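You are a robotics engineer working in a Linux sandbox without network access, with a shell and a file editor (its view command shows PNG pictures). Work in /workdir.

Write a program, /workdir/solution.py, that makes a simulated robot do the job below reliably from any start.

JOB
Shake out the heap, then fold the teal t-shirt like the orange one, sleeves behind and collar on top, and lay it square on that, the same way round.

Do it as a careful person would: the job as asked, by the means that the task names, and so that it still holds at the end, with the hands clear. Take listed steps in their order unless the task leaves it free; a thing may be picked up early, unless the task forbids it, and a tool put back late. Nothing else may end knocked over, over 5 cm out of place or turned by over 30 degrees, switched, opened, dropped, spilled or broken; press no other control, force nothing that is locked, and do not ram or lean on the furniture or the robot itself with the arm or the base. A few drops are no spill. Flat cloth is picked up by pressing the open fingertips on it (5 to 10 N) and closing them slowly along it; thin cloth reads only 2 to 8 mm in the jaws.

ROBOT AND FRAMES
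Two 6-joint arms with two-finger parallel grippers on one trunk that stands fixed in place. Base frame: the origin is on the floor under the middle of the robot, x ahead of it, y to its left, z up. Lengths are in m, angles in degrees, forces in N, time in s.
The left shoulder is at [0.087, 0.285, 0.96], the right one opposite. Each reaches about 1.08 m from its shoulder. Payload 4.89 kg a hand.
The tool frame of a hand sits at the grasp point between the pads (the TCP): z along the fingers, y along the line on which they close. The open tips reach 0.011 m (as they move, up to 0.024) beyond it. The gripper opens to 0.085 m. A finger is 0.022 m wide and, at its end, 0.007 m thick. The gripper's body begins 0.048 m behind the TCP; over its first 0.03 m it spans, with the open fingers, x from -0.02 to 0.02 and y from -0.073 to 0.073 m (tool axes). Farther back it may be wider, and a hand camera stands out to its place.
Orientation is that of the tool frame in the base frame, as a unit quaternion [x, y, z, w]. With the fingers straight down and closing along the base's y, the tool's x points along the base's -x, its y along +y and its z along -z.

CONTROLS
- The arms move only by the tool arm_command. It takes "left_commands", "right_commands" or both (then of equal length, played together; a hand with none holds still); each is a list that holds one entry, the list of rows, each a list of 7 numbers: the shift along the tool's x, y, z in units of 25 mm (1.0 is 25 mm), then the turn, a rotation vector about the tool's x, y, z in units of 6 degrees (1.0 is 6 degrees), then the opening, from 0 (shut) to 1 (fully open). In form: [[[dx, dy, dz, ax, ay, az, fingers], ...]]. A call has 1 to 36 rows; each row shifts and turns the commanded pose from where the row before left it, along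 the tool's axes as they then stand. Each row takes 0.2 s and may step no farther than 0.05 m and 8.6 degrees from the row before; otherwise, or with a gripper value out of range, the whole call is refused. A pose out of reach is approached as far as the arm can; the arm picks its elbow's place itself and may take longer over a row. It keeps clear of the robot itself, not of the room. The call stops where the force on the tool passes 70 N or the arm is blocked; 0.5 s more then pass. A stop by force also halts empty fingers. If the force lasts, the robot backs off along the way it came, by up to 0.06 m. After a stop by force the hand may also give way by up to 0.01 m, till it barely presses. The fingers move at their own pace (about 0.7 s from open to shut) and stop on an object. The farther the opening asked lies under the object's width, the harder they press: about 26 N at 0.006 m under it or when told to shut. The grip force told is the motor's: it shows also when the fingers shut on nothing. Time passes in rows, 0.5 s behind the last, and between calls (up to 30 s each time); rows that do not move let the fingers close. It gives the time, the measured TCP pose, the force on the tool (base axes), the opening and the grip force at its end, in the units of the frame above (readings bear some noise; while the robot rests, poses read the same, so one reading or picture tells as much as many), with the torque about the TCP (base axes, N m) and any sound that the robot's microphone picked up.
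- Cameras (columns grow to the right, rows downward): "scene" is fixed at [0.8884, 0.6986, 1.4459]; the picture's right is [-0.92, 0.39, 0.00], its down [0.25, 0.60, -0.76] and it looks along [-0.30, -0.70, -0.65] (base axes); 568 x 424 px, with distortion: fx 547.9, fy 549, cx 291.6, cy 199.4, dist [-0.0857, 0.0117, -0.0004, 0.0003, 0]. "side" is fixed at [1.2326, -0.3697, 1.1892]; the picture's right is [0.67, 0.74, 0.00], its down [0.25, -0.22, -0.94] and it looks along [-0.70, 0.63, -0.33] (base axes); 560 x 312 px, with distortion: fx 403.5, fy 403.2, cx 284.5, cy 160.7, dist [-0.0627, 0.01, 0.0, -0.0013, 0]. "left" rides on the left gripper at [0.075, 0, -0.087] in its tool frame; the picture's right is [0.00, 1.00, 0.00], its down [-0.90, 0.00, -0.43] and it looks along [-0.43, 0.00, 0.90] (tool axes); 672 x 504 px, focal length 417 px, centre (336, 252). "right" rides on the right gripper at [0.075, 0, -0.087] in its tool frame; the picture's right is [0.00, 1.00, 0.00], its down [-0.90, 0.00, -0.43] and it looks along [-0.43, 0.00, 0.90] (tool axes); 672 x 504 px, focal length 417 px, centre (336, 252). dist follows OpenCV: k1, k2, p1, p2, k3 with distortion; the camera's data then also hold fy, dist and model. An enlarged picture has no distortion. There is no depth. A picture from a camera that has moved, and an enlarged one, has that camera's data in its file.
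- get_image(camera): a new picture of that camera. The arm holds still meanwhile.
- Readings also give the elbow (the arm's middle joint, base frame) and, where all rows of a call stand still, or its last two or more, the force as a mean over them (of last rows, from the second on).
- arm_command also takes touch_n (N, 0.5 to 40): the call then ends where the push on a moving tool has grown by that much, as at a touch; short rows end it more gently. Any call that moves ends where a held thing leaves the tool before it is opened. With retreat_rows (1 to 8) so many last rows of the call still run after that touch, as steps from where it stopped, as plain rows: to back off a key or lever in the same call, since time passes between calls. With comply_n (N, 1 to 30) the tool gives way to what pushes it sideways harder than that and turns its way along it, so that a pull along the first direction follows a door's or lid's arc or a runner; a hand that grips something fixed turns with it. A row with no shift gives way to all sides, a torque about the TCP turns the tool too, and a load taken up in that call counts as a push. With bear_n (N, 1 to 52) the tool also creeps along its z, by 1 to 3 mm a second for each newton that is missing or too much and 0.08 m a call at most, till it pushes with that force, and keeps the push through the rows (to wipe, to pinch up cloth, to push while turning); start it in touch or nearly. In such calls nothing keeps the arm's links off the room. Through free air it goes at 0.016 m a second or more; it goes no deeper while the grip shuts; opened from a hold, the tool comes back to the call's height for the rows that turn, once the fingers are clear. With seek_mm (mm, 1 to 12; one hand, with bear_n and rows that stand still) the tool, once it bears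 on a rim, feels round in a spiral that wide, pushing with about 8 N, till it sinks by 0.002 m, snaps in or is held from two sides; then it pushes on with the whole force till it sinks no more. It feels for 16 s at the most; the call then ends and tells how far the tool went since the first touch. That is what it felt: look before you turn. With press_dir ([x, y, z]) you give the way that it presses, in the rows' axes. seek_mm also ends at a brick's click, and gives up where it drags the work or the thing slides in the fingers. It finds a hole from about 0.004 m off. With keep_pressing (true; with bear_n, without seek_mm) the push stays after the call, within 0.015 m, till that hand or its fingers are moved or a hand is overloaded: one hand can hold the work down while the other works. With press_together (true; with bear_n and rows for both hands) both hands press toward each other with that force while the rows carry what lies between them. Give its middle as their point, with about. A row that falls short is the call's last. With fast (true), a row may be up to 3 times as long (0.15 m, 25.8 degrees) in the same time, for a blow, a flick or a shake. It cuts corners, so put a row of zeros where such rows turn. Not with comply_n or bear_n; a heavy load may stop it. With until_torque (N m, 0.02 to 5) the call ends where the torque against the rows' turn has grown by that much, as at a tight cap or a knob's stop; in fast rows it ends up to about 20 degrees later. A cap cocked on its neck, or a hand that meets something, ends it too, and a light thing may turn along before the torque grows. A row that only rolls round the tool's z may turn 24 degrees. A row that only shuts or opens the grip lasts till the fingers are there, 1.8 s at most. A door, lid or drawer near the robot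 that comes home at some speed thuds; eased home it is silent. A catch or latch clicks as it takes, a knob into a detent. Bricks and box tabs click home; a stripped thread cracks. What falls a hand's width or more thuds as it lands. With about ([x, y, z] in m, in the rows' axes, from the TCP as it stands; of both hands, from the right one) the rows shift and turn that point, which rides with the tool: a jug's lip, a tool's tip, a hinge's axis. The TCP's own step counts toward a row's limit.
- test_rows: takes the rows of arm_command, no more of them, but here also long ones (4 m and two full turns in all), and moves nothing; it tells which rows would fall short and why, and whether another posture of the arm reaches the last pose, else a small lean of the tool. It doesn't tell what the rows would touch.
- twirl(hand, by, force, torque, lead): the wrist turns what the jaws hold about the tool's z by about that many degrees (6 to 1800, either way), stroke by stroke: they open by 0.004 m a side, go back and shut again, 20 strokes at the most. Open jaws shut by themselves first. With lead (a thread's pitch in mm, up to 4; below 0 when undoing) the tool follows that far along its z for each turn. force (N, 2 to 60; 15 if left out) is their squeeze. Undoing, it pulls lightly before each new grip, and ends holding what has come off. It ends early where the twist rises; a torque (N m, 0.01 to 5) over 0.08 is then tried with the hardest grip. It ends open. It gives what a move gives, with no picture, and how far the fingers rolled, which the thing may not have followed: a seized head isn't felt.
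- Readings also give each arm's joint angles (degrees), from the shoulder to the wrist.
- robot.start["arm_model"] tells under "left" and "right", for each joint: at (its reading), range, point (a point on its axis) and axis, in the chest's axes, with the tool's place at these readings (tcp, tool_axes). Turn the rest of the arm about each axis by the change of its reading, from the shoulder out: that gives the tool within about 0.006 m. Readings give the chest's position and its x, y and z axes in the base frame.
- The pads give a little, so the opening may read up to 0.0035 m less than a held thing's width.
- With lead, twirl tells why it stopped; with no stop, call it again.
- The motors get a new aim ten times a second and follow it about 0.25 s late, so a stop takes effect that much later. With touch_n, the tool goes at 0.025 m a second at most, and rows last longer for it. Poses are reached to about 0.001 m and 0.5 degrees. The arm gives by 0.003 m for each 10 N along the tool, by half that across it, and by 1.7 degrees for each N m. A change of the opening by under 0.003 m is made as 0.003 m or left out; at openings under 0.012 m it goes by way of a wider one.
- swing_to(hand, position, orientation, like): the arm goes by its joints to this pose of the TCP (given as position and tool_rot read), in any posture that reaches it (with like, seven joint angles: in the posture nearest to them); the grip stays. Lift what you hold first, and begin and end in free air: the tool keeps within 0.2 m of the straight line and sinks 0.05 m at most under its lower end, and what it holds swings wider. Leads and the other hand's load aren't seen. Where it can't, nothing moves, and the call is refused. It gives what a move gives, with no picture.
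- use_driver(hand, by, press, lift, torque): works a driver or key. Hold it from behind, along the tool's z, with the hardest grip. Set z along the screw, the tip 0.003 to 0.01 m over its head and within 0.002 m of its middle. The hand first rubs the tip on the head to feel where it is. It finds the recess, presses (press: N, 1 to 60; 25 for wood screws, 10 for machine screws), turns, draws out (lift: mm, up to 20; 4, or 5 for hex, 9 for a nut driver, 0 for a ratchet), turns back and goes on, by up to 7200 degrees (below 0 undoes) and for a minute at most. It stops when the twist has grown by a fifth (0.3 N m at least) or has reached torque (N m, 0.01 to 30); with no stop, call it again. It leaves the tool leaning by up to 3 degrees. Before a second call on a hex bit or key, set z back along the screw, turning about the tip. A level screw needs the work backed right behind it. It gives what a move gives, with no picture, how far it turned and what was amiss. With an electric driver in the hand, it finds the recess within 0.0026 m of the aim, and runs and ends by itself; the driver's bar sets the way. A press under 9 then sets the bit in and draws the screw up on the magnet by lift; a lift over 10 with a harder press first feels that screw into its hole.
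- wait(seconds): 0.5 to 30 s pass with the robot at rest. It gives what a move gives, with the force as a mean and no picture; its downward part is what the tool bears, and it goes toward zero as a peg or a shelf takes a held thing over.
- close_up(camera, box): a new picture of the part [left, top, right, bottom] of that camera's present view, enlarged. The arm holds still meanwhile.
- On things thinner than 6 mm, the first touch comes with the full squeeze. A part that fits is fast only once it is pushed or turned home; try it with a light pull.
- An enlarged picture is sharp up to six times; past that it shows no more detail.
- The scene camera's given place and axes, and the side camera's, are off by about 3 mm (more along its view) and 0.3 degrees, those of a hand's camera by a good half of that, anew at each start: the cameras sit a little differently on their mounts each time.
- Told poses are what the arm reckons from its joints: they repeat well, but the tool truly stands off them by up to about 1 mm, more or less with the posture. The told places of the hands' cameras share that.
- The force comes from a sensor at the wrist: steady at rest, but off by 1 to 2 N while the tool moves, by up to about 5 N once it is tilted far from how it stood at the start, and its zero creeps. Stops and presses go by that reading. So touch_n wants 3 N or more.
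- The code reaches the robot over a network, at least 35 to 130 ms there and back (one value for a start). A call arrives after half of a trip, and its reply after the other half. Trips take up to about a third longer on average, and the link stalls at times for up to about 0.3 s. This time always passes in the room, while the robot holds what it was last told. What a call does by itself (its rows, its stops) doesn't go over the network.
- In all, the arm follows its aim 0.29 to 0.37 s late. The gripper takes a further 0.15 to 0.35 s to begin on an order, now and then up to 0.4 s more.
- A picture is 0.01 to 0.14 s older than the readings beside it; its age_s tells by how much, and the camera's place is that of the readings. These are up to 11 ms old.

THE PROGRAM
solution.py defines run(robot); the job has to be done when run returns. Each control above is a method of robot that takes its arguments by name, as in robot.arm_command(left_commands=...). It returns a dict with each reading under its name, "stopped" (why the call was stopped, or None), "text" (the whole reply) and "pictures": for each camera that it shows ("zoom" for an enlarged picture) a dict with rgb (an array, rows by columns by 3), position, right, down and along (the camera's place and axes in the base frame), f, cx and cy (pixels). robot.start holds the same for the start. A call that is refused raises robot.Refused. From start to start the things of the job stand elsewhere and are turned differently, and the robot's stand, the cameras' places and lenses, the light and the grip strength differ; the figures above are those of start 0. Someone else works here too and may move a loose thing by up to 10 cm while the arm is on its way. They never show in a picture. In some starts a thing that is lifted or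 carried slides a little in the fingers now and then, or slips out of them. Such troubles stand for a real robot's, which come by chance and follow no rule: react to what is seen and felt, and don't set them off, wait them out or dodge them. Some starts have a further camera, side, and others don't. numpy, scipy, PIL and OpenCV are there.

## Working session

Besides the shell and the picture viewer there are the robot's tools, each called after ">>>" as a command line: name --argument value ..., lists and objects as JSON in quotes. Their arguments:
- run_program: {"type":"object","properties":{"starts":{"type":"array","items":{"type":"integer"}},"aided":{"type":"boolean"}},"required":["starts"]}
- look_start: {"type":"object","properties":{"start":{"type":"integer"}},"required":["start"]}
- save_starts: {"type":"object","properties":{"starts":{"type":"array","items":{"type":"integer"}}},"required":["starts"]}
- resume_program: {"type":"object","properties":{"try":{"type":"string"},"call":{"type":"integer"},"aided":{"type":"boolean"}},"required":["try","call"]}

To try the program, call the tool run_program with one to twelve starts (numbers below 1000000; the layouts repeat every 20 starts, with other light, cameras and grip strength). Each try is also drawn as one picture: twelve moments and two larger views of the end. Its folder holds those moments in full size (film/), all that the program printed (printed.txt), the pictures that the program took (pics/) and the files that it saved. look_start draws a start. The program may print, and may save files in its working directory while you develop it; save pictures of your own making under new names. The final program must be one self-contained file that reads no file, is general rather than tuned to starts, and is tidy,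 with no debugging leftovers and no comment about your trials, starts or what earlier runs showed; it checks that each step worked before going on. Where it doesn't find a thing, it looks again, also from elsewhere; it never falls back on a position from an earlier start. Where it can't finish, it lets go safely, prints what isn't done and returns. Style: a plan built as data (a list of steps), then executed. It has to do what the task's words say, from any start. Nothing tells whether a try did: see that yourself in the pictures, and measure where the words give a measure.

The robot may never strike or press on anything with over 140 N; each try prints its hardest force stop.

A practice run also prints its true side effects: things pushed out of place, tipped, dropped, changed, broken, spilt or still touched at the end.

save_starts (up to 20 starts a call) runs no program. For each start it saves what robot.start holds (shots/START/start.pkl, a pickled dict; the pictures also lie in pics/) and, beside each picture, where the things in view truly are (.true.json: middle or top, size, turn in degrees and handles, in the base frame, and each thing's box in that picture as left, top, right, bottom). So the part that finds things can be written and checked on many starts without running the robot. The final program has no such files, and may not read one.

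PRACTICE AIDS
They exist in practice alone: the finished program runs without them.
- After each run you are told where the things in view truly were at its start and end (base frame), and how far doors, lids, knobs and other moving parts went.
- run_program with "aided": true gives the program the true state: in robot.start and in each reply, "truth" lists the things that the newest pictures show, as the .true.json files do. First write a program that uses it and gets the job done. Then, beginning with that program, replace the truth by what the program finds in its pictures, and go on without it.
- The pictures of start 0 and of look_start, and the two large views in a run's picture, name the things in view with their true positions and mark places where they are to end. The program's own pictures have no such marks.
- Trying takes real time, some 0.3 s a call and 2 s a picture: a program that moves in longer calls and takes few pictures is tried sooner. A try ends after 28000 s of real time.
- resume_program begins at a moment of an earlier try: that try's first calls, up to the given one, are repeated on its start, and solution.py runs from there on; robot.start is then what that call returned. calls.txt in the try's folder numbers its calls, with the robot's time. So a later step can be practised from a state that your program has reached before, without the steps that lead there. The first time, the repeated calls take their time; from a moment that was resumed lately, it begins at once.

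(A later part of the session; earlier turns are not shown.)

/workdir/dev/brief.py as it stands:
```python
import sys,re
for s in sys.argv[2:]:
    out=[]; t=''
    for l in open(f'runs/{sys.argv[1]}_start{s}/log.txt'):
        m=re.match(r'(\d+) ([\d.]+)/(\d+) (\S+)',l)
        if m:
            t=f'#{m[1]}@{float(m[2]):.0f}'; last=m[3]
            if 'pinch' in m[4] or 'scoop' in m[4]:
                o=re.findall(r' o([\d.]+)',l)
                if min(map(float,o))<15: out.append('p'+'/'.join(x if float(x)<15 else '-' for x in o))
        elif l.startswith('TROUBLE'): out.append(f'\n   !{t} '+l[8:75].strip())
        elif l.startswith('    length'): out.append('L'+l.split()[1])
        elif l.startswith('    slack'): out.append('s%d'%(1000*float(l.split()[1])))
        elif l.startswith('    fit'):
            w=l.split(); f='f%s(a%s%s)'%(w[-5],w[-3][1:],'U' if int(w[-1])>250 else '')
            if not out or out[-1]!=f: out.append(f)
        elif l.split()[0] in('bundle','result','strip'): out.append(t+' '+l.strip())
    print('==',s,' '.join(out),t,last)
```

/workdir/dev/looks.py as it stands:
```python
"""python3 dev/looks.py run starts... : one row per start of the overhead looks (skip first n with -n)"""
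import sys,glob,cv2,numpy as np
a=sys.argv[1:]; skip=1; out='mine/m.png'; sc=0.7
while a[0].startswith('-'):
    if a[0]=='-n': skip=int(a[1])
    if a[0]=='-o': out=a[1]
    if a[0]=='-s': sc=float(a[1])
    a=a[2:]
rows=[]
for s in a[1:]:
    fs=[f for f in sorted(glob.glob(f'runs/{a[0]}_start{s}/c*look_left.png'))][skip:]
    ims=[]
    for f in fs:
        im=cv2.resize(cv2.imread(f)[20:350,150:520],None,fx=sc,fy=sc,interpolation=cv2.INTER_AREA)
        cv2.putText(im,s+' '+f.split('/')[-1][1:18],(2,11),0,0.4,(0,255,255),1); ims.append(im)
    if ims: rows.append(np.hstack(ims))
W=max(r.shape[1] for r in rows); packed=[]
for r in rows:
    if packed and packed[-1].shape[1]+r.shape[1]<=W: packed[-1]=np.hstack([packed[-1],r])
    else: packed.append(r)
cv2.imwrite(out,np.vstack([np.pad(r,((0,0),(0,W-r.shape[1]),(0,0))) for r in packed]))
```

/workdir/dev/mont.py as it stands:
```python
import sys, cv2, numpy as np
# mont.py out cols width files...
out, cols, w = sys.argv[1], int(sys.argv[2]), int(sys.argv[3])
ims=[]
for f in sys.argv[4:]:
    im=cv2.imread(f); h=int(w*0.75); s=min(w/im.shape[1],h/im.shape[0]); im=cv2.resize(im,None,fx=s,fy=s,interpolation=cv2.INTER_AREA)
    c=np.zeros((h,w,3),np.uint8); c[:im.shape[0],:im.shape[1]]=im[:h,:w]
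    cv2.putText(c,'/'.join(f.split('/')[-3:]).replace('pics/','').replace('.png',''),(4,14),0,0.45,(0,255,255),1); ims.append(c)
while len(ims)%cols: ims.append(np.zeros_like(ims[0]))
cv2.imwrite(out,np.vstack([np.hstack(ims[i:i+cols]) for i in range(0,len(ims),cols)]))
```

```bash
cd /workdir; sed -n 260,343p dev/job_v2.py; python3 dev/brief.py 007 0 2 4 5 6 7 9 11 13 14 15 19; python3 dev/brief.py 010 0 1 2 4 5 6 7 9 11 13 14 19
```

```text
                z = p[2] + (floor - p[2]) * angle / 180 + heights[hand] * unit(angle)[1]
                paths[hand].append(pose(p[:2] + (target - p[:2]) * part, z, p[3], p[4:6] + (end[4:6] - p[4:6]) * angle / 180))
        self.arms.move(paths, step=0.035)
        self.check_held(*targets)
        self.arms.picture('scene')
        self.let_go(*targets)
        self.look()

    def fold_second_side(self):
        lie, corner = self.flat_side()
        edge = lie.in_pattern(self.view.outline)
        note('    near edge', [round(edge[abs(edge[:, 1] - v) < 0.01, 0].min(), 3) for v in (0.06, 0.14, 0.22, 0.3, 0.38, 0.43)])
        self.lie = lie
        cuff = self.view.corner(lie.place(CUFF_TOP), lie.direction((0.98, -0.17)))
        inward = lie.direction((-1, 0))
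        spots = {'left': (pose(cuff + lie.direction((-0.047, 0.028)), yaw=wrap(lie.turn)), inward * PINCH_GAP / 2)}
        if VAR['hem_pinch'] == 'corner':
            spots['right'] = (pose(corner - lie.direction((0.014, 0.014)), yaw=wrap(lie.turn + 45)), np.zeros(2))
        else:
            spots['right'] = (pose(corner - lie.direction((0.022, 0.013)), yaw=wrap(lie.turn + 180), gap=0.034), inward * 0.015)
        self.pinch(spots)
        targets, heights = {}, {}
        for hand in HANDS:
            u, v = lie.in_pattern(self.arms.now(hand)[:2])
            line = np.interp(v, (0.03, HEM[1]), (0.112, 0.082))
            targets[hand], heights[hand] = lie.place((2 * line - u, v - 0.14 * (u - line))), 0.8 * (u - line)
        self.fold_over(targets, heights, {'left': (30, 0), 'right': (30, 0)})

    def fold_in_half(self):
        box = Box.around(self.view.points, self.lie.turn + 180)
        note('    strip', np.round([*box.middle, box.ahead, box.length, box.width], 3).tolist())
        lie = Lie(self.lie.origin, box.ahead + 180)
        outline = lie.in_pattern(self.view.outline)
        end = outline[outline[:, 1] > outline[:, 1].max() - 0.06]
        low, high = end[:, 0].min(), end[:, 0].max()
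        across = {'left': high - 0.022, 'right': low + 0.022} if VAR['half'] == 2 else {'left': (low + high) / 2}
        spots, targets = {}, {}
        for hand, u in across.items():
            hem = end[abs(end[:, 0] - u) < 0.011, 1].max()
            lean = (35, 0) if hand == 'right' else (0, 0)
            spots[hand] = (pose(lie.place((u, hem - 0.03)), yaw=wrap(box.ahead - 90), lean=lean), lie.direction((0, -PINCH_GAP / 2)))
            targets[hand] = lie.place((u, 2 * (VAR['fold_v'] + 0.005) - (hem - 0.03 - PINCH_GAP / 2)))
        self.pinch(spots, 0.007)
        self.fold_over(targets, {h: 0.13 for h in targets}, {'left': (0, -25 if VAR['half'] == 1 else 0), 'right': (35, 5)})

    def lay_on_pile(self):
        box = Box.around(self.view.points, self.lie.turn + 180)
        note('    bundle', np.round([*box.middle, box.ahead, box.length, box.width], 3).tolist())
        pile, way = self.pile, VAR['carry']
        end = 1 if way == 'collar' else -1
        out = end * unit(box.ahead)
        line = np.array([box.place(end * a) for a in np.arange(0.05, 0.17, 0.002)])
        edge = line[self.view.depth_at(line) > 0][-1]
        yaw = wrap(box.ahead - 90)
        if way == 'scoop':
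            p = pose(edge, 0, yaw, -45 * out, 0.06)
            p[:2] += 0.012 * out
            p[2] = self.table + tip_depth(p) + 0.001
            self.arms.move({'left': [p + pose((0, 0), dz, 0, (0, 0), 0) for dz in (0.08, 0.081, 0.02, 0)]}, step=(0.12, 0.12, 0.03, 0.02))
            q = p.copy(); q[:2] -= 0.035 * out
            shut = q.copy(); shut[6] = 0.008; shut[:2] += 0.012 * out; shut[2] = self.table + tip_depth(shut) + 0.002
            self.arms.move({'left': [q] + list(np.linspace(q, shut, 5)[1:]) + self.shutting(shut + pose((0, 0), 0.004, 0, (0, 0), 0))}, step=0.012)
            self.check_held('left')
        else:
            self.pinch({'left': (pose(edge - 0.018 * out, yaw=yaw, lean=-8 * out, gap=0.055), -0.012 * out)}, 0.004)
        self.arms.picture('scene')
        hang = box.length + 0.04
        up = [pose(edge - 0.05 * out, self.table + 0.12, lean=(0, 0)), pose(box.place(-end * 0.06), self.table + hang + 0.04)]
        self.arms.move({'left': up, 'right': [watching(np.append(box.middle, self.table + 0.2), 70, 0.45)]})
        self.check_held('left')
        self.arms.picture('right'); self.arms.picture('scene')
        yaw = wrap(pile.ahead + 90)
        half, ahead = pile.length / 2, unit(pile.ahead)
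        lean = 50 * ahead if end < 0 else 0 * ahead
        lay = [pose(pile.place(-end * (half + 0.025)), self.pile_top + hang, yaw),
               pose(pile.place(-end * (half - 0.015)), self.pile_top + hang - 0.055, yaw, lean * 0.2),
               pose(pile.place(end * (half - 0.04)), self.pile_top + 0.05, yaw, lean),
               pose(pile.place(end * (half - 0.005)), self.pile_top + 0.034, yaw, lean)]
        self.arms.move({'left': lay}, step=(0.04, 0.03, 0.03, 0.03))
        self.check_held('left')
        self.arms.picture('scene')
        self.let_go('left')
        self.arms.move({'left': [OVER_PILE]}, step=0.13)
        self.arms.picture('left'); self.arms.picture('scene')
== 0 f12.3(a.03) f5.2(a.105) p3.6/2.0 s34 
   !#28@62 Trouble('the right hand holds no cloth') #28@62 1106
== 2 f11.4(a.031) f2.3(a.104) p3.7/3.9 
   !#27@61 Trouble('the left hand holds no cloth') #27@61 1042
== 4 f12.6(a.029) 
   !#22@39 the shirt is still bunched f9.0(a.067) 
   !#28@48 the right hand holds no cloth f9.0(a.067) 
   !#29@51 Trouble('no sleeve lies free') #29@51 640
== 5 f12.0(a.029) f2.5(a.099) p3.3/4.1 s-4 f3.9(a.106) p3.7/4.1 s34 f4.4(a.154U) p4.1/4.1 s30 f4.0(a.134) p4.1/4.1 #57@135 strip [0.707, 0.12, 88.627, 0.474, 0.207] p4.4/4.4 #64@149 bundle [0.71, 0.243, 88.127, 0.22, 0.209] #75@173 2181
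== 6 f13.0(a.029) 
   !#22@41 the shirt is still bunched f7.3(a.06U) p3.6/- f7.6(a.098) 
   !#36@73 no sleeve lies free f7.6(a.098) 
   !#38@75 Trouble('no sleeve lies free') #38@75 984
== 7 f11.5(a.03) f2.8(a.102) p3.6/6.8 f3.2(a.113) p3.2/6.8 
   !#35@76 Trouble('the right hand holds no cloth') #35@76 1303
== 9 f11.7(a.03) f4.9(a.102) p4.0/0.0 
   !#25@51 Trouble('the right hand holds no cloth') #25@51 772
== 11 f11.8(a.03) f2.2(a.107) p2.8/5.2 s12 f4.6(a.117) p3.6/4.1 s-4 f8.2(a.058U) 
   !#41@94 no sleeve lies free f8.2(a.058U) 
   !#41@94 Trouble('no sleeve lies free') #41@94 1498
== 13 f12.0(a.029) f2.2(a.104) p4.0/4.8 f5.4(a.125) p3.6/4.8 f3.7(a.143U) p3.2/4.0 f3.3(a.125) p4.0/4.4 #54@128 strip [0.72, 0.138, 90.255, 0.461, 0.208] p7.6/6.8 #61@142 bundle [0.716, 0.254, 90.255, 0.214, 0.21] p8.8/- #72@163 2068
== 14 f11.6(a.03) f4.3(a.102) p3.2/3.2 s35 f4.1(a.151) p3.2/3.7 s35 f5.2(a.157U) p3.9/4.4 s24 f8.1(a.136) 
   !#50@119 Trouble('no sleeve lies free') #50@119 1697
== 15 f11.3(a.031) f6.2(a.103) 
   !#29@51 no sleeve lies free f6.1(a.104) p3.9/- f2.5(a.111U) p3.2/3.9 s19 f8.1(a.141U) 
   !#53@112 no sleeve lies free f8.1(a.141U) 
   !#53@112 Trouble('no sleeve lies free') #53@112 1692
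== 19 f11.4(a.03) f4.8(a.101) p3.2/4.3 f2.8(a.142) p4.0/3.6 f3.3(a.151U) p3.6/4.0 f3.0(a.132) p4.3/3.2 #54@122 strip [0.71, 0.128, 92.696, 0.472, 0.206] p6.8/- #61@135 bundle [0.701, 0.251, 91.196, 0.231, 0.211] p5.0/- #72@158 2025
== 0 f10.5(a.03) 
   !#27@36 Trouble('the lowest tip of the hanging shirt could not be taken') 
   !#49@64 Trouble('the lowest tip of the hanging shirt could not be taken') 
   !#71@94 Trouble('the lowest tip of the hanging shirt could not be taken') 
   !#93@120 Trouble('the lowest tip of the hanging shirt could not be taken') 
   !#115@148 Trouble('the lowest tip of the hanging shirt could not be taken') 
   !#137@176 Trouble('the lowest tip of the hanging shirt could not be taken') 
   !#159@204 Trouble('the lowest tip of the hanging shirt could not be taken') 
   !#168@216 TimeUp() #168@216 4243
== 1 f10.7(a.029) 
   !#27@36 Trouble('the lowest tip of the hanging shirt could not be taken') 
   !#49@63 Trouble('the lowest tip of the hanging shirt could not be taken') L0.209 L0.528 
   !#73@97 Trouble('stopped in row 6 (left hand): the held thing left the tool L0.466 f8.2(a.071) 
   !#86@124 Trouble('no sleeve lies free') f5.1(a.071) p-/1.7 L0.406 L0.455 f3.7(a.083) p-/3.1 p3.1/3.1 s58 f7.2(a.129U) p3.1/4.5 
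   !#126@224 TimeUp() #126@224 3208
== 2 f10.7(a.031) L0.227 L0.461 f7.5(a.096) p-/3.2 p3.7/3.2 s57 f3.8(a.141) p3.2/6.4 s33 f3.6(a.144U) p3.2/3.2 s43 p3.7/3.2 p8.0/8.5 #73@167 bundle [0.746, 0.14, 0.0, 0.234, 0.294] p4.4/- #86@188 result [0.003, -0.009, -5.0, 0.228, 0.282] #88@190 2587
== 4 f10.5(a.029) L0.211 L0.46 f7.9(a.06) 
   !#26@45 Trouble('no sleeve lies free') f7.1(a.06) p-/1.9 L0.475 f9.8(a.105U) 
   !#45@93 Trouble('no sleeve lies free') f3.3(a.106U) p3.3/- L0.489 f4.5(a.093) p-/3.3 p3.3/3.3 s60 f3.4(a.142U) p3.7/3.7 s59 f5.6(a.135) p6.3/6.7 p7.0/7.0 
   !#90@218 TimeUp() #90@218 2828
== 5 f10.7(a.029) L0.226 L0.465 f7.5(a.047) 
   !#26@50 Trouble('no sleeve lies free') f6.6(a.05) p-/1.9 L0.358 L0.406 L0.423 L0.493 f9.1(a.111) 
   !#69@132 Trouble('no sleeve lies free') f5.7(a.052) p-/4.4 L0.405 L0.428 L0.471 f3.4(a.089) p-/1.9 p6.3/1.9 
   !#107@219 TimeUp() #107@219 3262
== 6 f10.5(a.029) 
   !#13@20 Trouble('stopped in row 10 (left hand): the held thing left the too L0.216 
   !#22@33 Trouble('stopped in row 7 (left hand): the held thing left the tool f8.4(a.058U) p-/3.2 L0.366 L0.482 f8.4(a.096U) p-/2.4 p3.2/2.4 s59 f6.1(a.125U) p3.2/0.9 s34 
   !#64@134 Trouble('stopped in row 9 (right hand): the held thing left the too L0.442 L0.474 f8.2(a.115U) p-/2.7 p2.4/2.7 s59 f7.7(a.098) p2.7/0.0 
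   !#98@202 Missed('the right hand holds no cloth') f9.6(a.097) 
   !#102@207 Trouble('no sleeve lies free') f5.7(a.097) p3.2/- 
   !#108@218 TimeUp() #108@218 2874
== 7 f10.5(a.03) L0.235 L0.478 f3.7(a.1) p-/2.4 p3.6/2.4 s59 f7.0(a.129) p3.6/7.6 s20 f9.1(a.135U) 
   !#46@101 Trouble('no sleeve lies free') f4.1(a.135U) p3.2/- L0.469 f2.9(a.086) p-/3.6 p3.6/3.6 s59 f2.3(a.161U) p4.0/4.0 s33 p3.6/8.8 
   !#98@216 TimeUp() #98@216 3017
== 9 f10.7(a.03) L0.228 L0.471 f8.1(a.087) p-/1.4 p7.9/1.4 s39 f8.8(a.087) 
   !#36@75 Trouble('no sleeve lies free') f7.7(a.087) p3.2/- L0.464 f3.0(a.073) 
   !#54@111 Trouble('no sleeve lies free') f3.5(a.074) p-/6.1 L0.314 L0.388 L0.495 f10.8(a.074) 
   !#89@185 Trouble('no sleeve lies free') f7.5(a.074) p-/5.8 L0.401 
   !#103@217 TimeUp() #103@217 2939
== 11 f10.6(a.03) L0.222 L0.463 f6.0(a.054) 
   !#26@48 Trouble('no sleeve lies free') f5.4(a.054) p-/3.2 L0.329 L0.459 f7.4(a.091) p-/3.2 p6.9/3.2 s59 f4.7(a.146) p2.8/4.3 s50 f3.6(a.147U) p3.2/3.2 s39 p3.6/4.1 p6.4/6.0 
   !#93@220 TimeUp() #93@220 2979
== 13 f10.7(a.029) L0.24 L0.49 f3.8(a.101) p-/3.6 p4.8/3.6 s38 f3.7(a.125) p3.2/6.4 s2 
   !#45@96 Trouble('stopped in row 2 (left hand): the force on the tool passed f3.3(a.118U) p2.8/- L0.469 
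   !#58@120 Trouble('stopped in row 16 (right hand): the held thing left the to L0.482 f2.8(a.09U) p-/3.2 p2.8/3.2 s59 f3.2(a.154U) p3.2/4.0 s41 p3.6/3.2 
   !#98@215 TimeUp() #98@215 2815
== 14 f10.6(a.03) L0.231 L0.464 f5.8(a.091) p-/2.1 p3.9/2.1 s59 f2.0(a.159) p3.2/6.9 s59 f3.3(a.164U) p3.2/6.4 s33 f4.9(a.14) p5.3/4.4 p7.6/6.4 #66@183 bundle [0.709, 0.264, 92.0, 0.251, 0.213] p7.1/- #79@211 result [-0.005, -0.01, 12.0, 0.178, 0.181] #81@213 2856
== 19 f10.6(a.03) L0.229 L0.467 f4.8(a.098) p-/3.6 p3.6/3.6 s49 f6.8(a.113) p3.2/6.5 s10 f4.4(a.138U) p3.6/8.3 s41 p3.6/4.0 p8.3/6.5 #73@172 bundle [0.764, 0.135, 1.5, 0.257, 0.272] p6.1/- #86@196 result [0.005, -0.002, -9.0, 0.238, 0.274] #88@198 2576
```

```bash
cd /workdir; python3 dev/looks.py -s 0.5 007 0 2 4 5 6 7 9 11 13 14 15 19; python3 -c "
import cv2; print(cv2.imread('mine/m.png').shape)"
```

```text
(1320, 1110, 3)
```

View /workdir/mine/m.png

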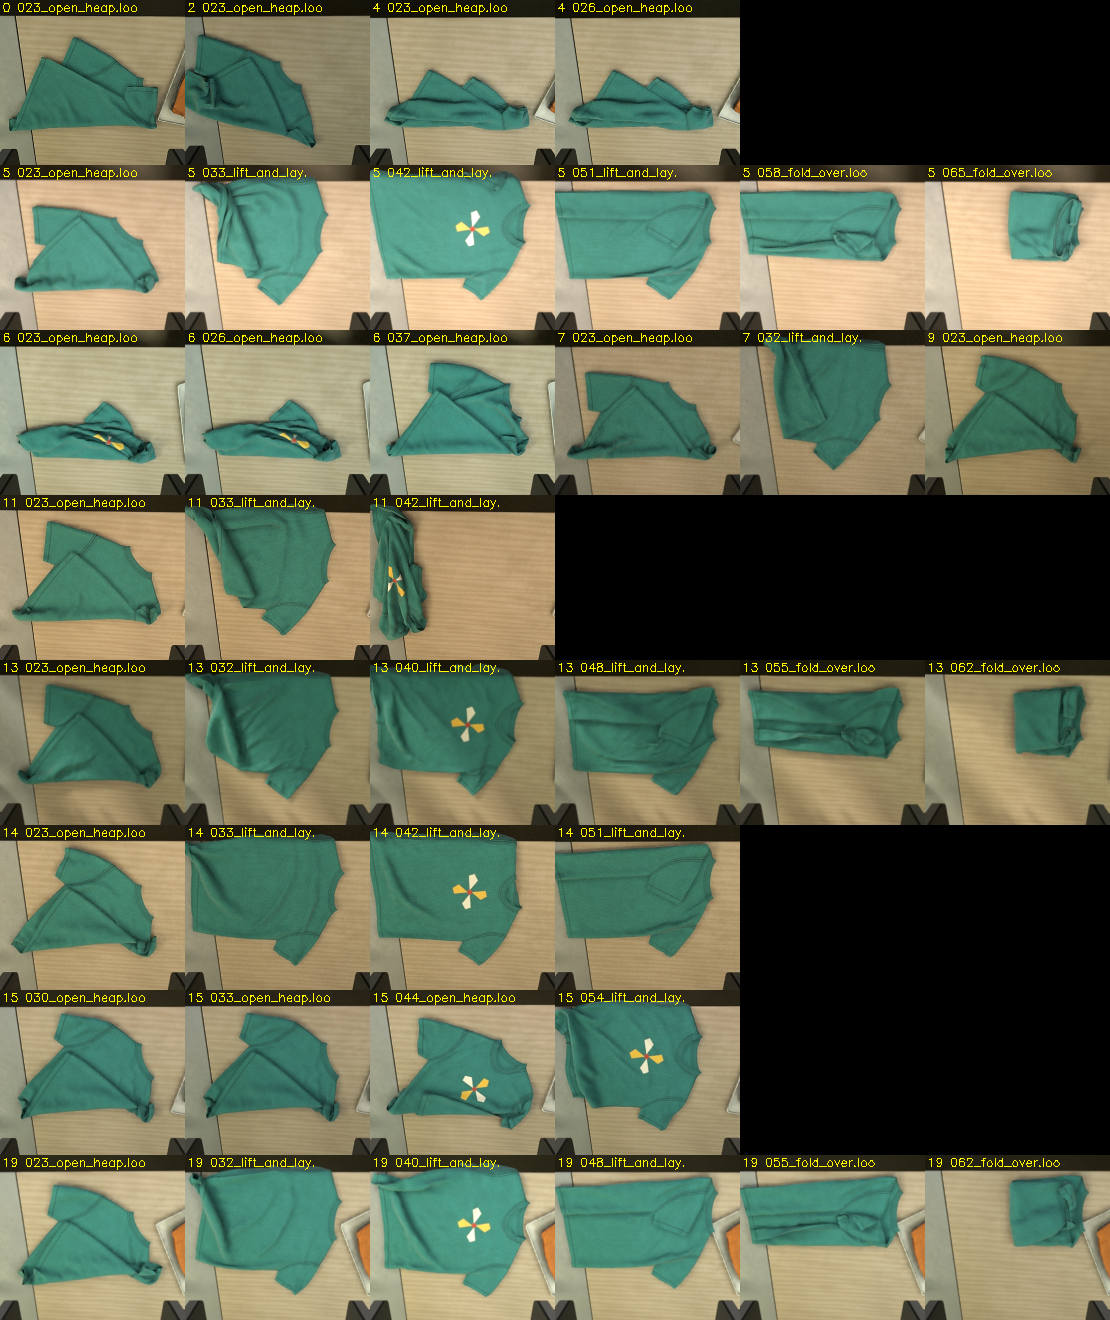

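```bash
cd /workdir; python3 dev/looks.py -s 0.5 010 1 2 4 5 6 7 9 11 13 14 19; python3 -c "
import cv2; print(cv2.imread('mine/m.png').shape)"
```

```text
(1815, 1480, 3)
```

View /workdir/mine/m.png

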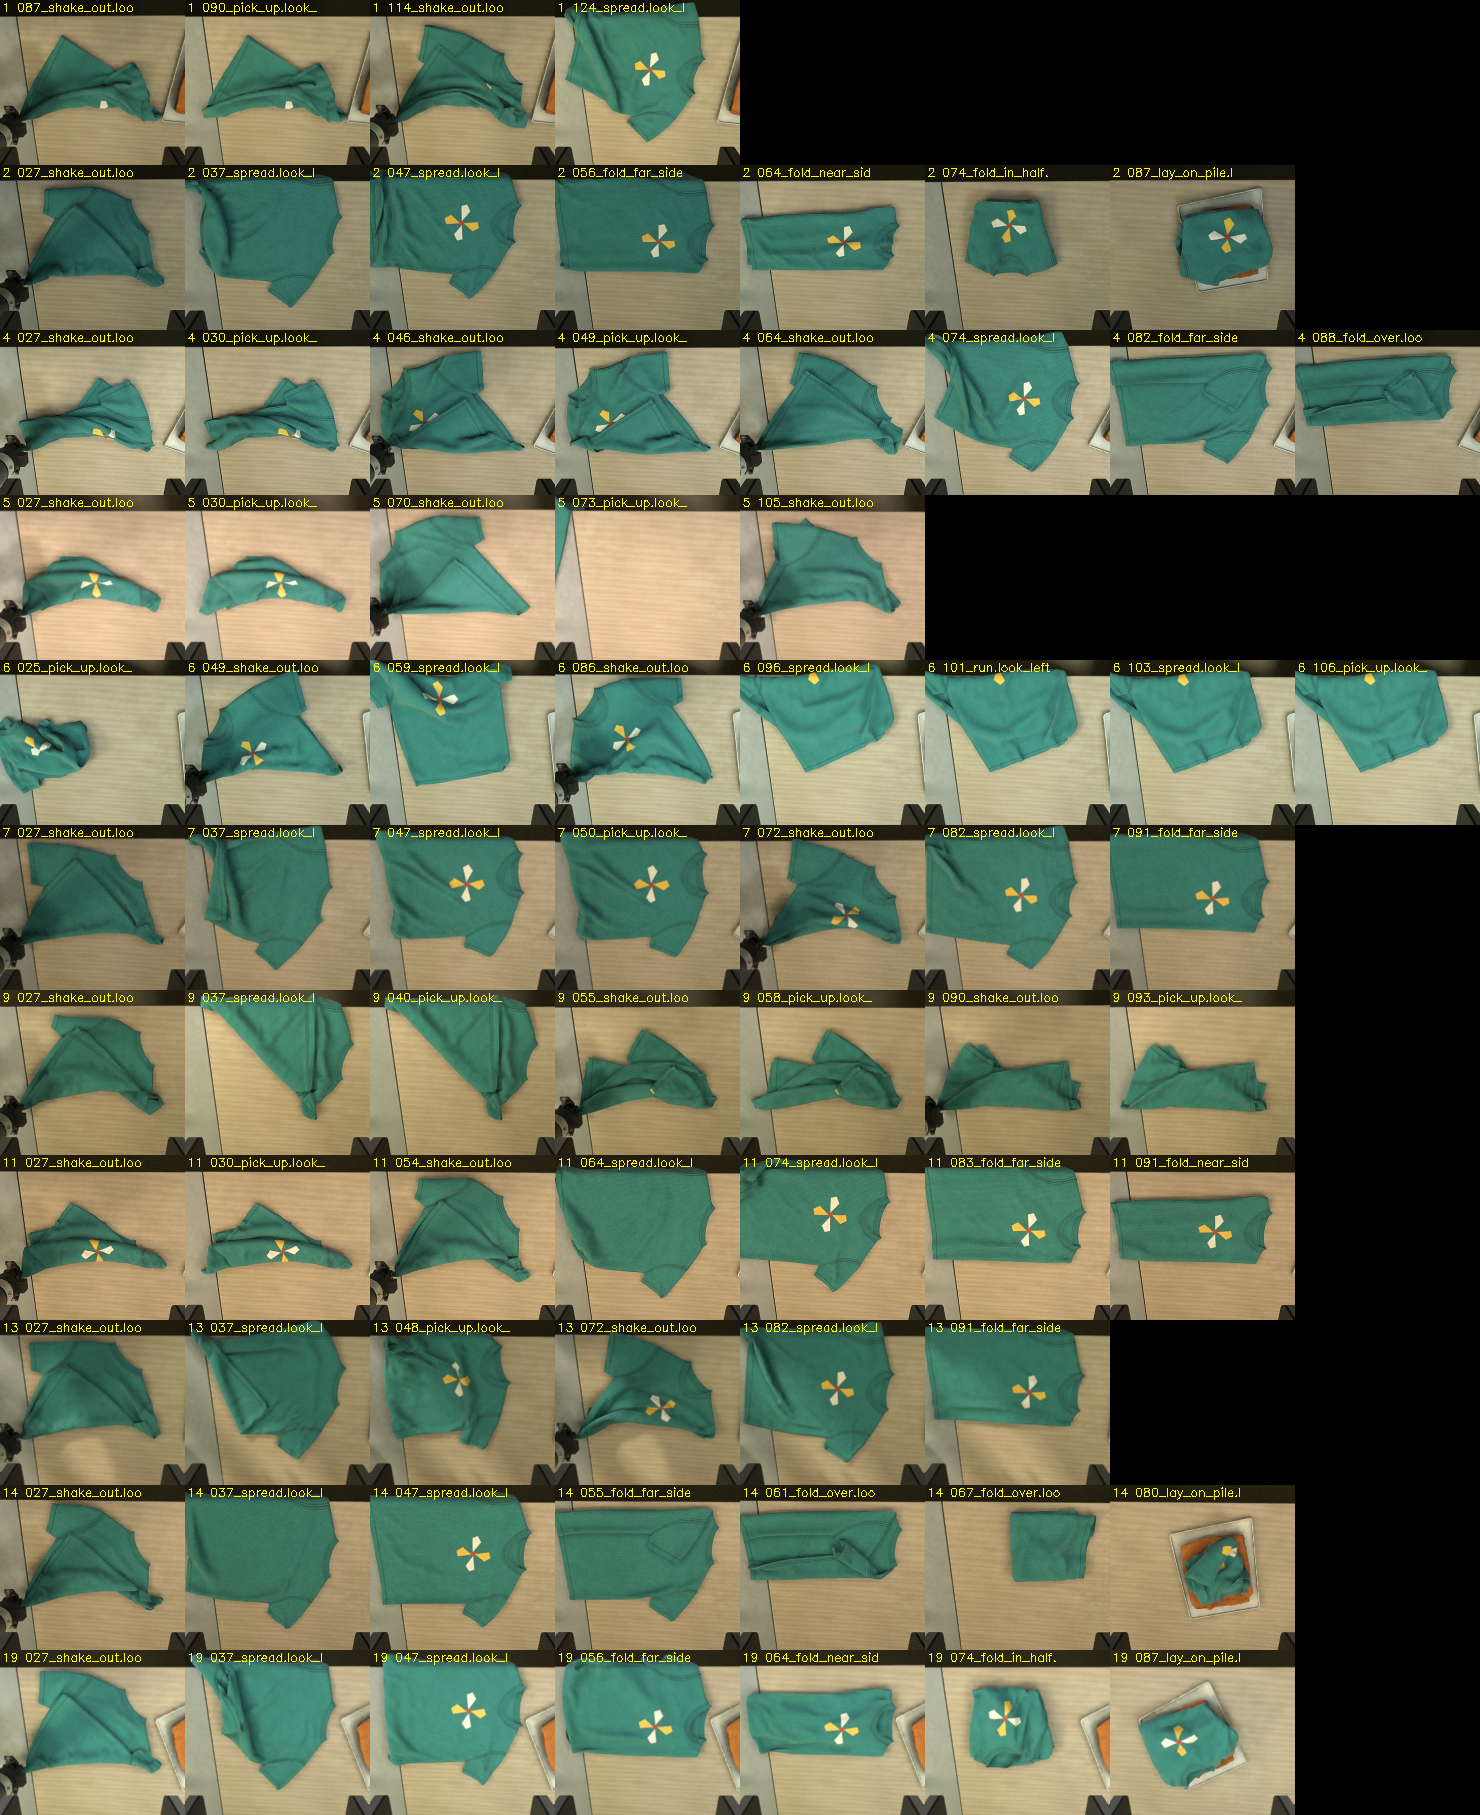

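View /workdir/start0/pics/000_scene.png

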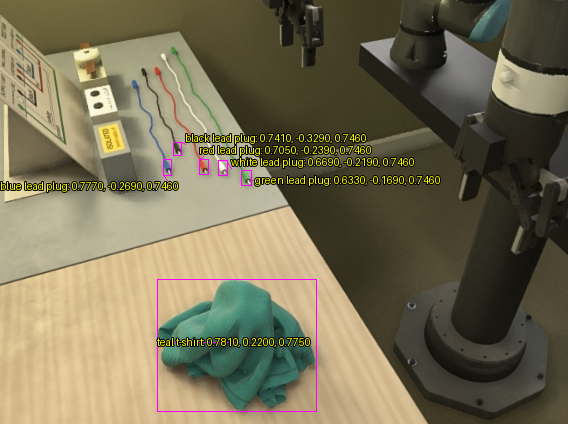

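```bash
cd /workdir; sed -n 1,45p runs/010_start0/log.txt | cut -c1-170; echo; sed -n 1,28p runs/007_start0/log.txt | cut -c1-170; ls runs/010_start0 | head -30; python3 dev/mont.py mine/m.png 3 520 $(ls runs/010_start0/c0{0[7-9],1[0-9]}*take*png | head -6) $(ls runs/007_start0/c0{0[7-9],1[0-2]}*take*png | head -3)
```

```text
0 {'path': 'M', 'tuck': 0.19, 'taut': 0.006, 'inset': 0.018, 'gap': 0.05, 'carry': 'sled', 'slope': 30, 'depth': 0.03}
1 1.4/2 run.find_pile | L 655,560,1315 o85.3 F0,0,0 | R 550,-200,1000 o85.3 F0,0,0 
2 run.find_pile PIC left [[[0.862, 0.215, 0.742], [0.786, 0.197, 0.741], [0.764, 0.318, 0.741], [0.842, 0.147, 0.744]], [0.69, 0.273, 0.741], 0.868, 0.17]
3 3.2/5 pick_up.look | L 655,159,1316 o85.3 F-1,0,0 | R 550,-200,1000 o85.3 F0,0,0 
4 pick_up.look PIC left [[[0.862, 0.215, 0.742], [0.786, 0.197, 0.741], [0.764, 0.318, 0.741], [0.842, 0.147, 0.744]], [0.69, 0.273, 0.741], 0.868, 0.17]
    fit [0.815 0.026] 52 1 10.5 area 0.03 print 140
5 6.4/10 shake_out.pick_up | L 603,319,1089 o85.3 F1,0,-1 | R 761,197,933 o85.3 F0,0,1 
6 10.4/117 shake_out.pick_up | L 603,320,1089 o85.3 F0,0,-1 | R 777,214,819 o8.8 F0,0,2 
7 14.2/224 shake_out.hang_from | L 603,321,1091 o85.3 F1,0,0 | R 760,50,1480 o8.8 F0,3,2 
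8 shake_out.take_lowest PIC left [[[0.876, 0.115, 1.325], [0.831, 0.043, 1.392], [0.84, 0.115, 1.291], [0.805, -0.01, 1.258]], [0.805, 0.122, 1.284], 1.517, 0.12]
    tip [0.668 0.213 1.167]
9 15.7/262 shake_out.take_lowest | L 606,167,1208 o85.3 F0,1,0 | R 760,50,1480 o8.8 F0,3,2 
10 shake_out.take_lowest PIC left [[[0.875, 0.117, 1.326], [0.829, 0.044, 1.391], [0.839, 0.119, 1.292], [0.799, -0.007, 1.257]], [0.802, 0.127, 1.286], 1.517, 0.12]
11 17.1/294 shake_out.take_lowest | L 574,101,1207 o85.3 F1,1,0 | R 760,50,1480 o8.8 F-1,3,2 
12 shake_out.take_lowest PIC left [[[0.875, 0.116, 1.325], [0.83, 0.044, 1.392], [0.839, 0.118, 1.292], [0.802, -0.008, 1.257]], [0.803, 0.126, 1.285], 1.517, 0.12]
    tip [0.72  0.111 1.269]
13 19.8/358 shake_out.take_lowest | L 724,110,1267 o0.0 F0,2,-1 | R 760,50,1480 o8.8 F0,3,2 
14 22.2/413 shake_out.take_lowest | L 604,320,1091 o85.3 F0,0,-1 | R 760,50,1481 o8.8 F-1,3,2 
15 shake_out.take_lowest PIC left [[[0.874, 0.116, 1.324], [0.829, 0.044, 1.392], [0.838, 0.116, 1.291], [0.801, -0.007, 1.257]], [0.802, 0.124, 1.285], 1.517, 0.12]
    tip [0.667 0.213 1.167]
16 23.8/455 shake_out.take_lowest | L 607,166,1206 o85.3 F0,0,0 | R 760,50,1480 o8.8 F0,3,2 
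17 shake_out.take_lowest PIC left [[[0.875, 0.116, 1.325], [0.83, 0.044, 1.392], [0.839, 0.118, 1.292], [0.802, -0.008, 1.257]], [0.803, 0.126, 1.286], 1.517, 0.12]
18 25.3/508 shake_out.take_lowest | L 574,100,1207 o85.3 F0,1,0 | R 760,50,1480 o8.4 F0,3,2 
19 shake_out.take_lowest PIC left [[[0.875, 0.115, 1.325], [0.83, 0.043, 1.392], [0.839, 0.117, 1.292], [0.802, -0.008, 1.257]], [0.803, 0.125, 1.285], 1.517, 0.12]
    tip [0.715 0.11  1.269]
20 27.9/570 shake_out.take_lowest | L 721,108,1276 o0.0 F0,2,-1 | R 760,50,1480 o8.4 F0,3,2 
21 30.4/628 shake_out.take_lowest | L 603,321,1090 o84.8 F1,0,0 | R 760,50,1480 o8.4 F0,3,2 
22 shake_out.take_lowest PIC left [[[0.874, 0.116, 1.324], [0.83, 0.044, 1.392], [0.838, 0.116, 1.291], [0.801, -0.007, 1.257]], [0.803, 0.124, 1.285], 1.517, 0.12]
    tip [0.667 0.213 1.167]
23 32.0/669 shake_out.take_lowest | L 607,167,1206 o84.8 F0,0,0 | R 760,50,1480 o8.4 F0,3,2 
24 shake_out.take_lowest PIC left [[[0.874, 0.115, 1.325], [0.83, 0.043, 1.392], [0.838, 0.116, 1.291], [0.803, -0.008, 1.257]], [0.803, 0.123, 1.285], 1.517, 0.12]
25 33.5/702 shake_out.take_lowest | L 574,101,1206 o84.8 F0,2,0 | R 760,50,1480 o8.4 F0,3,2 
26 shake_out.take_lowest PIC left [[[0.875, 0.117, 1.325], [0.83, 0.044, 1.392], [0.838, 0.118, 1.292], [0.802, -0.007, 1.257]], [0.802, 0.126, 1.286], 1.517, 0.12]
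    tip [0.722 0.105 1.269]
27 36.1/775 shake_out.take_lowest | L 727,104,1284 o0.0 F1,1,-1 | R 760,50,1480 o8.4 F-1,3,2 
TROUBLE Trouble('the lowest tip of the hanging shirt could not be taken')
28 38.2/828 come_clear.let_go | L 694,113,1341 o85.3 F0,2,-1 | R 760,50,1480 o8.4 F0,3,2 
29 40.3/878 shake_out.hang_from | L 604,321,1091 o84.8 F1,0,0 | R 760,50,1480 o8.4 F-1,3,2 
30 shake_out.take_lowest PIC left [[[0.875, 0.115, 1.324], [0.83, 0.043, 1.391], [0.839, 0.116, 1.291], [0.801, -0.007, 1.256]], [0.803, 0.124, 1.284], 1.516, 0.12]
    tip [0.668 0.213 1.166]
31 41.8/915 shake_out.take_lowest | L 608,167,1206 o84.8 F0,1,-1 | R 760,50,1479 o8.4 F0,3,2 
32 shake_out.take_lowest PIC left [[[0.875, 0.116, 1.325], [0.83, 0.043, 1.391], [0.839, 0.118, 1.292], [0.801, -0.007, 1.256]], [0.803, 0.125, 1.285], 1.516, 0.12]
33 43.4/957 shake_out.take_lowest | L 574,99,1206 o84.8 F1,1,-1 | R 760,49,1480 o8.4 F0,3,2 
34 shake_out.take_lowest PIC left [[[0.875, 0.115, 1.324], [0.83, 0.043, 1.391], [0.839, 0.116, 1.291], [0.801, -0.008, 1.256]], [0.803, 0.123, 1.284], 1.516, 0.12]
    tip [0.715 0.109 1.268]

0 {'tight': 1, 'hem_u': 0.085, 'hem_pinch': 'corner', 'half': 2, 'carry': 'edge', 'fold_v': 0.228, 'heap': (0.085, 0.085)}
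1 1.4/2 run.find_pile | L 655,560,1315 o85.3 F0,0,0 | R 550,-200,1000 o85.3 F0,0,0 
2 run.find_pile PIC left [[[0.862, 0.215, 0.742], [0.786, 0.197, 0.741], [0.764, 0.318, 0.741], [0.842, 0.147, 0.744]], [0.69, 0.273, 0.741], 0.868, 0.17]
3 4.0/6 open_heap.look | L 656,161,1315 o85.3 F-1,0,0 | R 550,-198,1000 o85.3 F0,0,0 
4 open_heap.look PIC left [[[0.862, 0.215, 0.742], [0.786, 0.197, 0.741], [0.764, 0.318, 0.741], [0.842, 0.147, 0.744]], [0.69, 0.273, 0.741], 0.868, 0.17]
    fit [0.979 0.315] 252 -1 12.3 area 0.03 print 147
5 6.5/10 open_heap.lift_heap | L 603,320,1191 o85.3 F0,0,0 | R 760,198,932 o85.3 F0,0,1 
6 11.2/116 open_heap.lift_heap | L 604,320,1191 o85.3 F1,1,-1 | R 779,213,819 o8.8 F0,1,1 
7 15.0/237 open_heap.lift_heap | L 604,320,1191 o85.3 F1,0,-1 | R 758,49,1480 o8.4 F0,3,2 
8 open_heap.take_lowest PIC left [[[0.871, 0.118, 1.326], [0.831, 0.044, 1.389], [0.825, 0.125, 1.292], [0.831, 0.008, 1.257]], [0.803, 0.12, 1.283], 1.517, 0.12]
    tip [0.685 0.208 1.226]
9 16.6/284 open_heap.take_lowest | L 606,167,1267 o85.3 F0,1,-1 | R 759,50,1480 o8.4 F0,3,2 
10 open_heap.take_lowest PIC left [[[0.872, 0.117, 1.326], [0.83, 0.044, 1.388], [0.826, 0.126, 1.292], [0.83, 0.0, 1.257]], [0.803, 0.122, 1.283], 1.517, 0.12]
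11 18.0/323 open_heap.take_lowest | L 572,100,1266 o85.3 F0,1,-1 | R 759,50,1479 o8.4 F0,3,2 
12 open_heap.take_lowest PIC left [[[0.872, 0.117, 1.326], [0.831, 0.044, 1.388], [0.826, 0.126, 1.292], [0.831, 0.001, 1.257]], [0.803, 0.122, 1.283], 1.517, 0.12]
    tip [0.738 0.089 1.274]
13 20.7/391 open_heap.take_lowest | L 742,87,1273 o2.4 F0,2,-1 | R 759,50,1480 o8.4 F0,3,2 
14 24.3/467 open_heap.hand_over | L 751,211,1359 o2.4 F0,1,-1 | R 668,-25,1359 o85.3 F0,3,2 
15 26.9/495 open_heap.hand_over | L 740,200,1481 o2.4 F0,2,-2 | R 659,-102,1040 o85.3 F-1,1,3 
16 open_heap.take_lowest PIC right [[[0.787, 0.191, 1.072], [0.769, 0.156, 0.967], [0.795, 0.242, 1.117], [0.773, 0.186, 1.376]], [0.751, 0.241, 1.399], 1.502, 0.12]
    tip [0.834 0.346 0.975]
17 28.8/514 open_heap.take_lowest | L 739,200,1480 o2.4 F1,1,-2 | R 572,103,1015 o85.3 F0,2,3 
18 open_heap.take_lowest PIC right [[[0.783, 0.19, 1.071], [0.764, 0.154, 0.967], [0.774, 0.242, 1.116], [0.772, 0.186, 1.375]], [0.745, 0.241, 1.401], 1.501, 0.11]
    tip [0.764 0.155 0.993]
19 32.5/575 open_heap.take_lowest | L 739,200,1480 o2.4 F1,1,-2 | R 769,158,992 o10.4 F0,3,3 
20 38.0/679 open_heap.lay_stretched | L 889,371,792 o2.4 F0,1,0 | R 885,-106,790 o2.8 F-1,2,1 
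21 40.0/711 lay_stretched.let_go | L 874,372,863 o45.6 F0,1,0 | R 872,-110,862 o44.8 F-1,1,1 
22 41.8/716 open_heap.look | L 656,160,1316 o84.8 F0,1,0 | R 550,-200,1001 o85.3 F0,0,0 
c002_run.find_pile_left.json
c002_run.find_pile_left.png
c004_pick_up.look_left.json
c004_pick_up.look_left.png
c008_shake_out.take_lowest_left.json
c008_shake_out.take_lowest_left.png
c010_shake_out.take_lowest_left.json
c010_shake_out.take_lowest_left.png
c012_shake_out.take_lowest_left.json
c012_shake_out.take_lowest_left.png
c015_shake_out.take_lowest_left.json
c015_shake_out.take_lowest_left.png
c017_shake_out.take_lowest_left.json
c017_shake_out.take_lowest_left.png
c019_shake_out.take_lowest_left.json
c019_shake_out.take_lowest_left.png
c022_shake_out.take_lowest_left.json
c022_shake_out.take_lowest_left.png
c024_shake_out.take_lowest_left.json
c024_shake_out.take_lowest_left.png
c026_shake_out.take_lowest_left.json
c026_shake_out.take_lowest_left.png
c030_shake_out.take_lowest_left.json
c030_shake_out.take_lowest_left.png
c032_shake_out.take_lowest_left.json
c032_shake_out.take_lowest_left.png
c034_shake_out.take_lowest_left.json
c034_shake_out.take_lowest_left.png
c037_shake_out.take_lowest_left.json
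c037_shake_out.take_lowest_left.png
```

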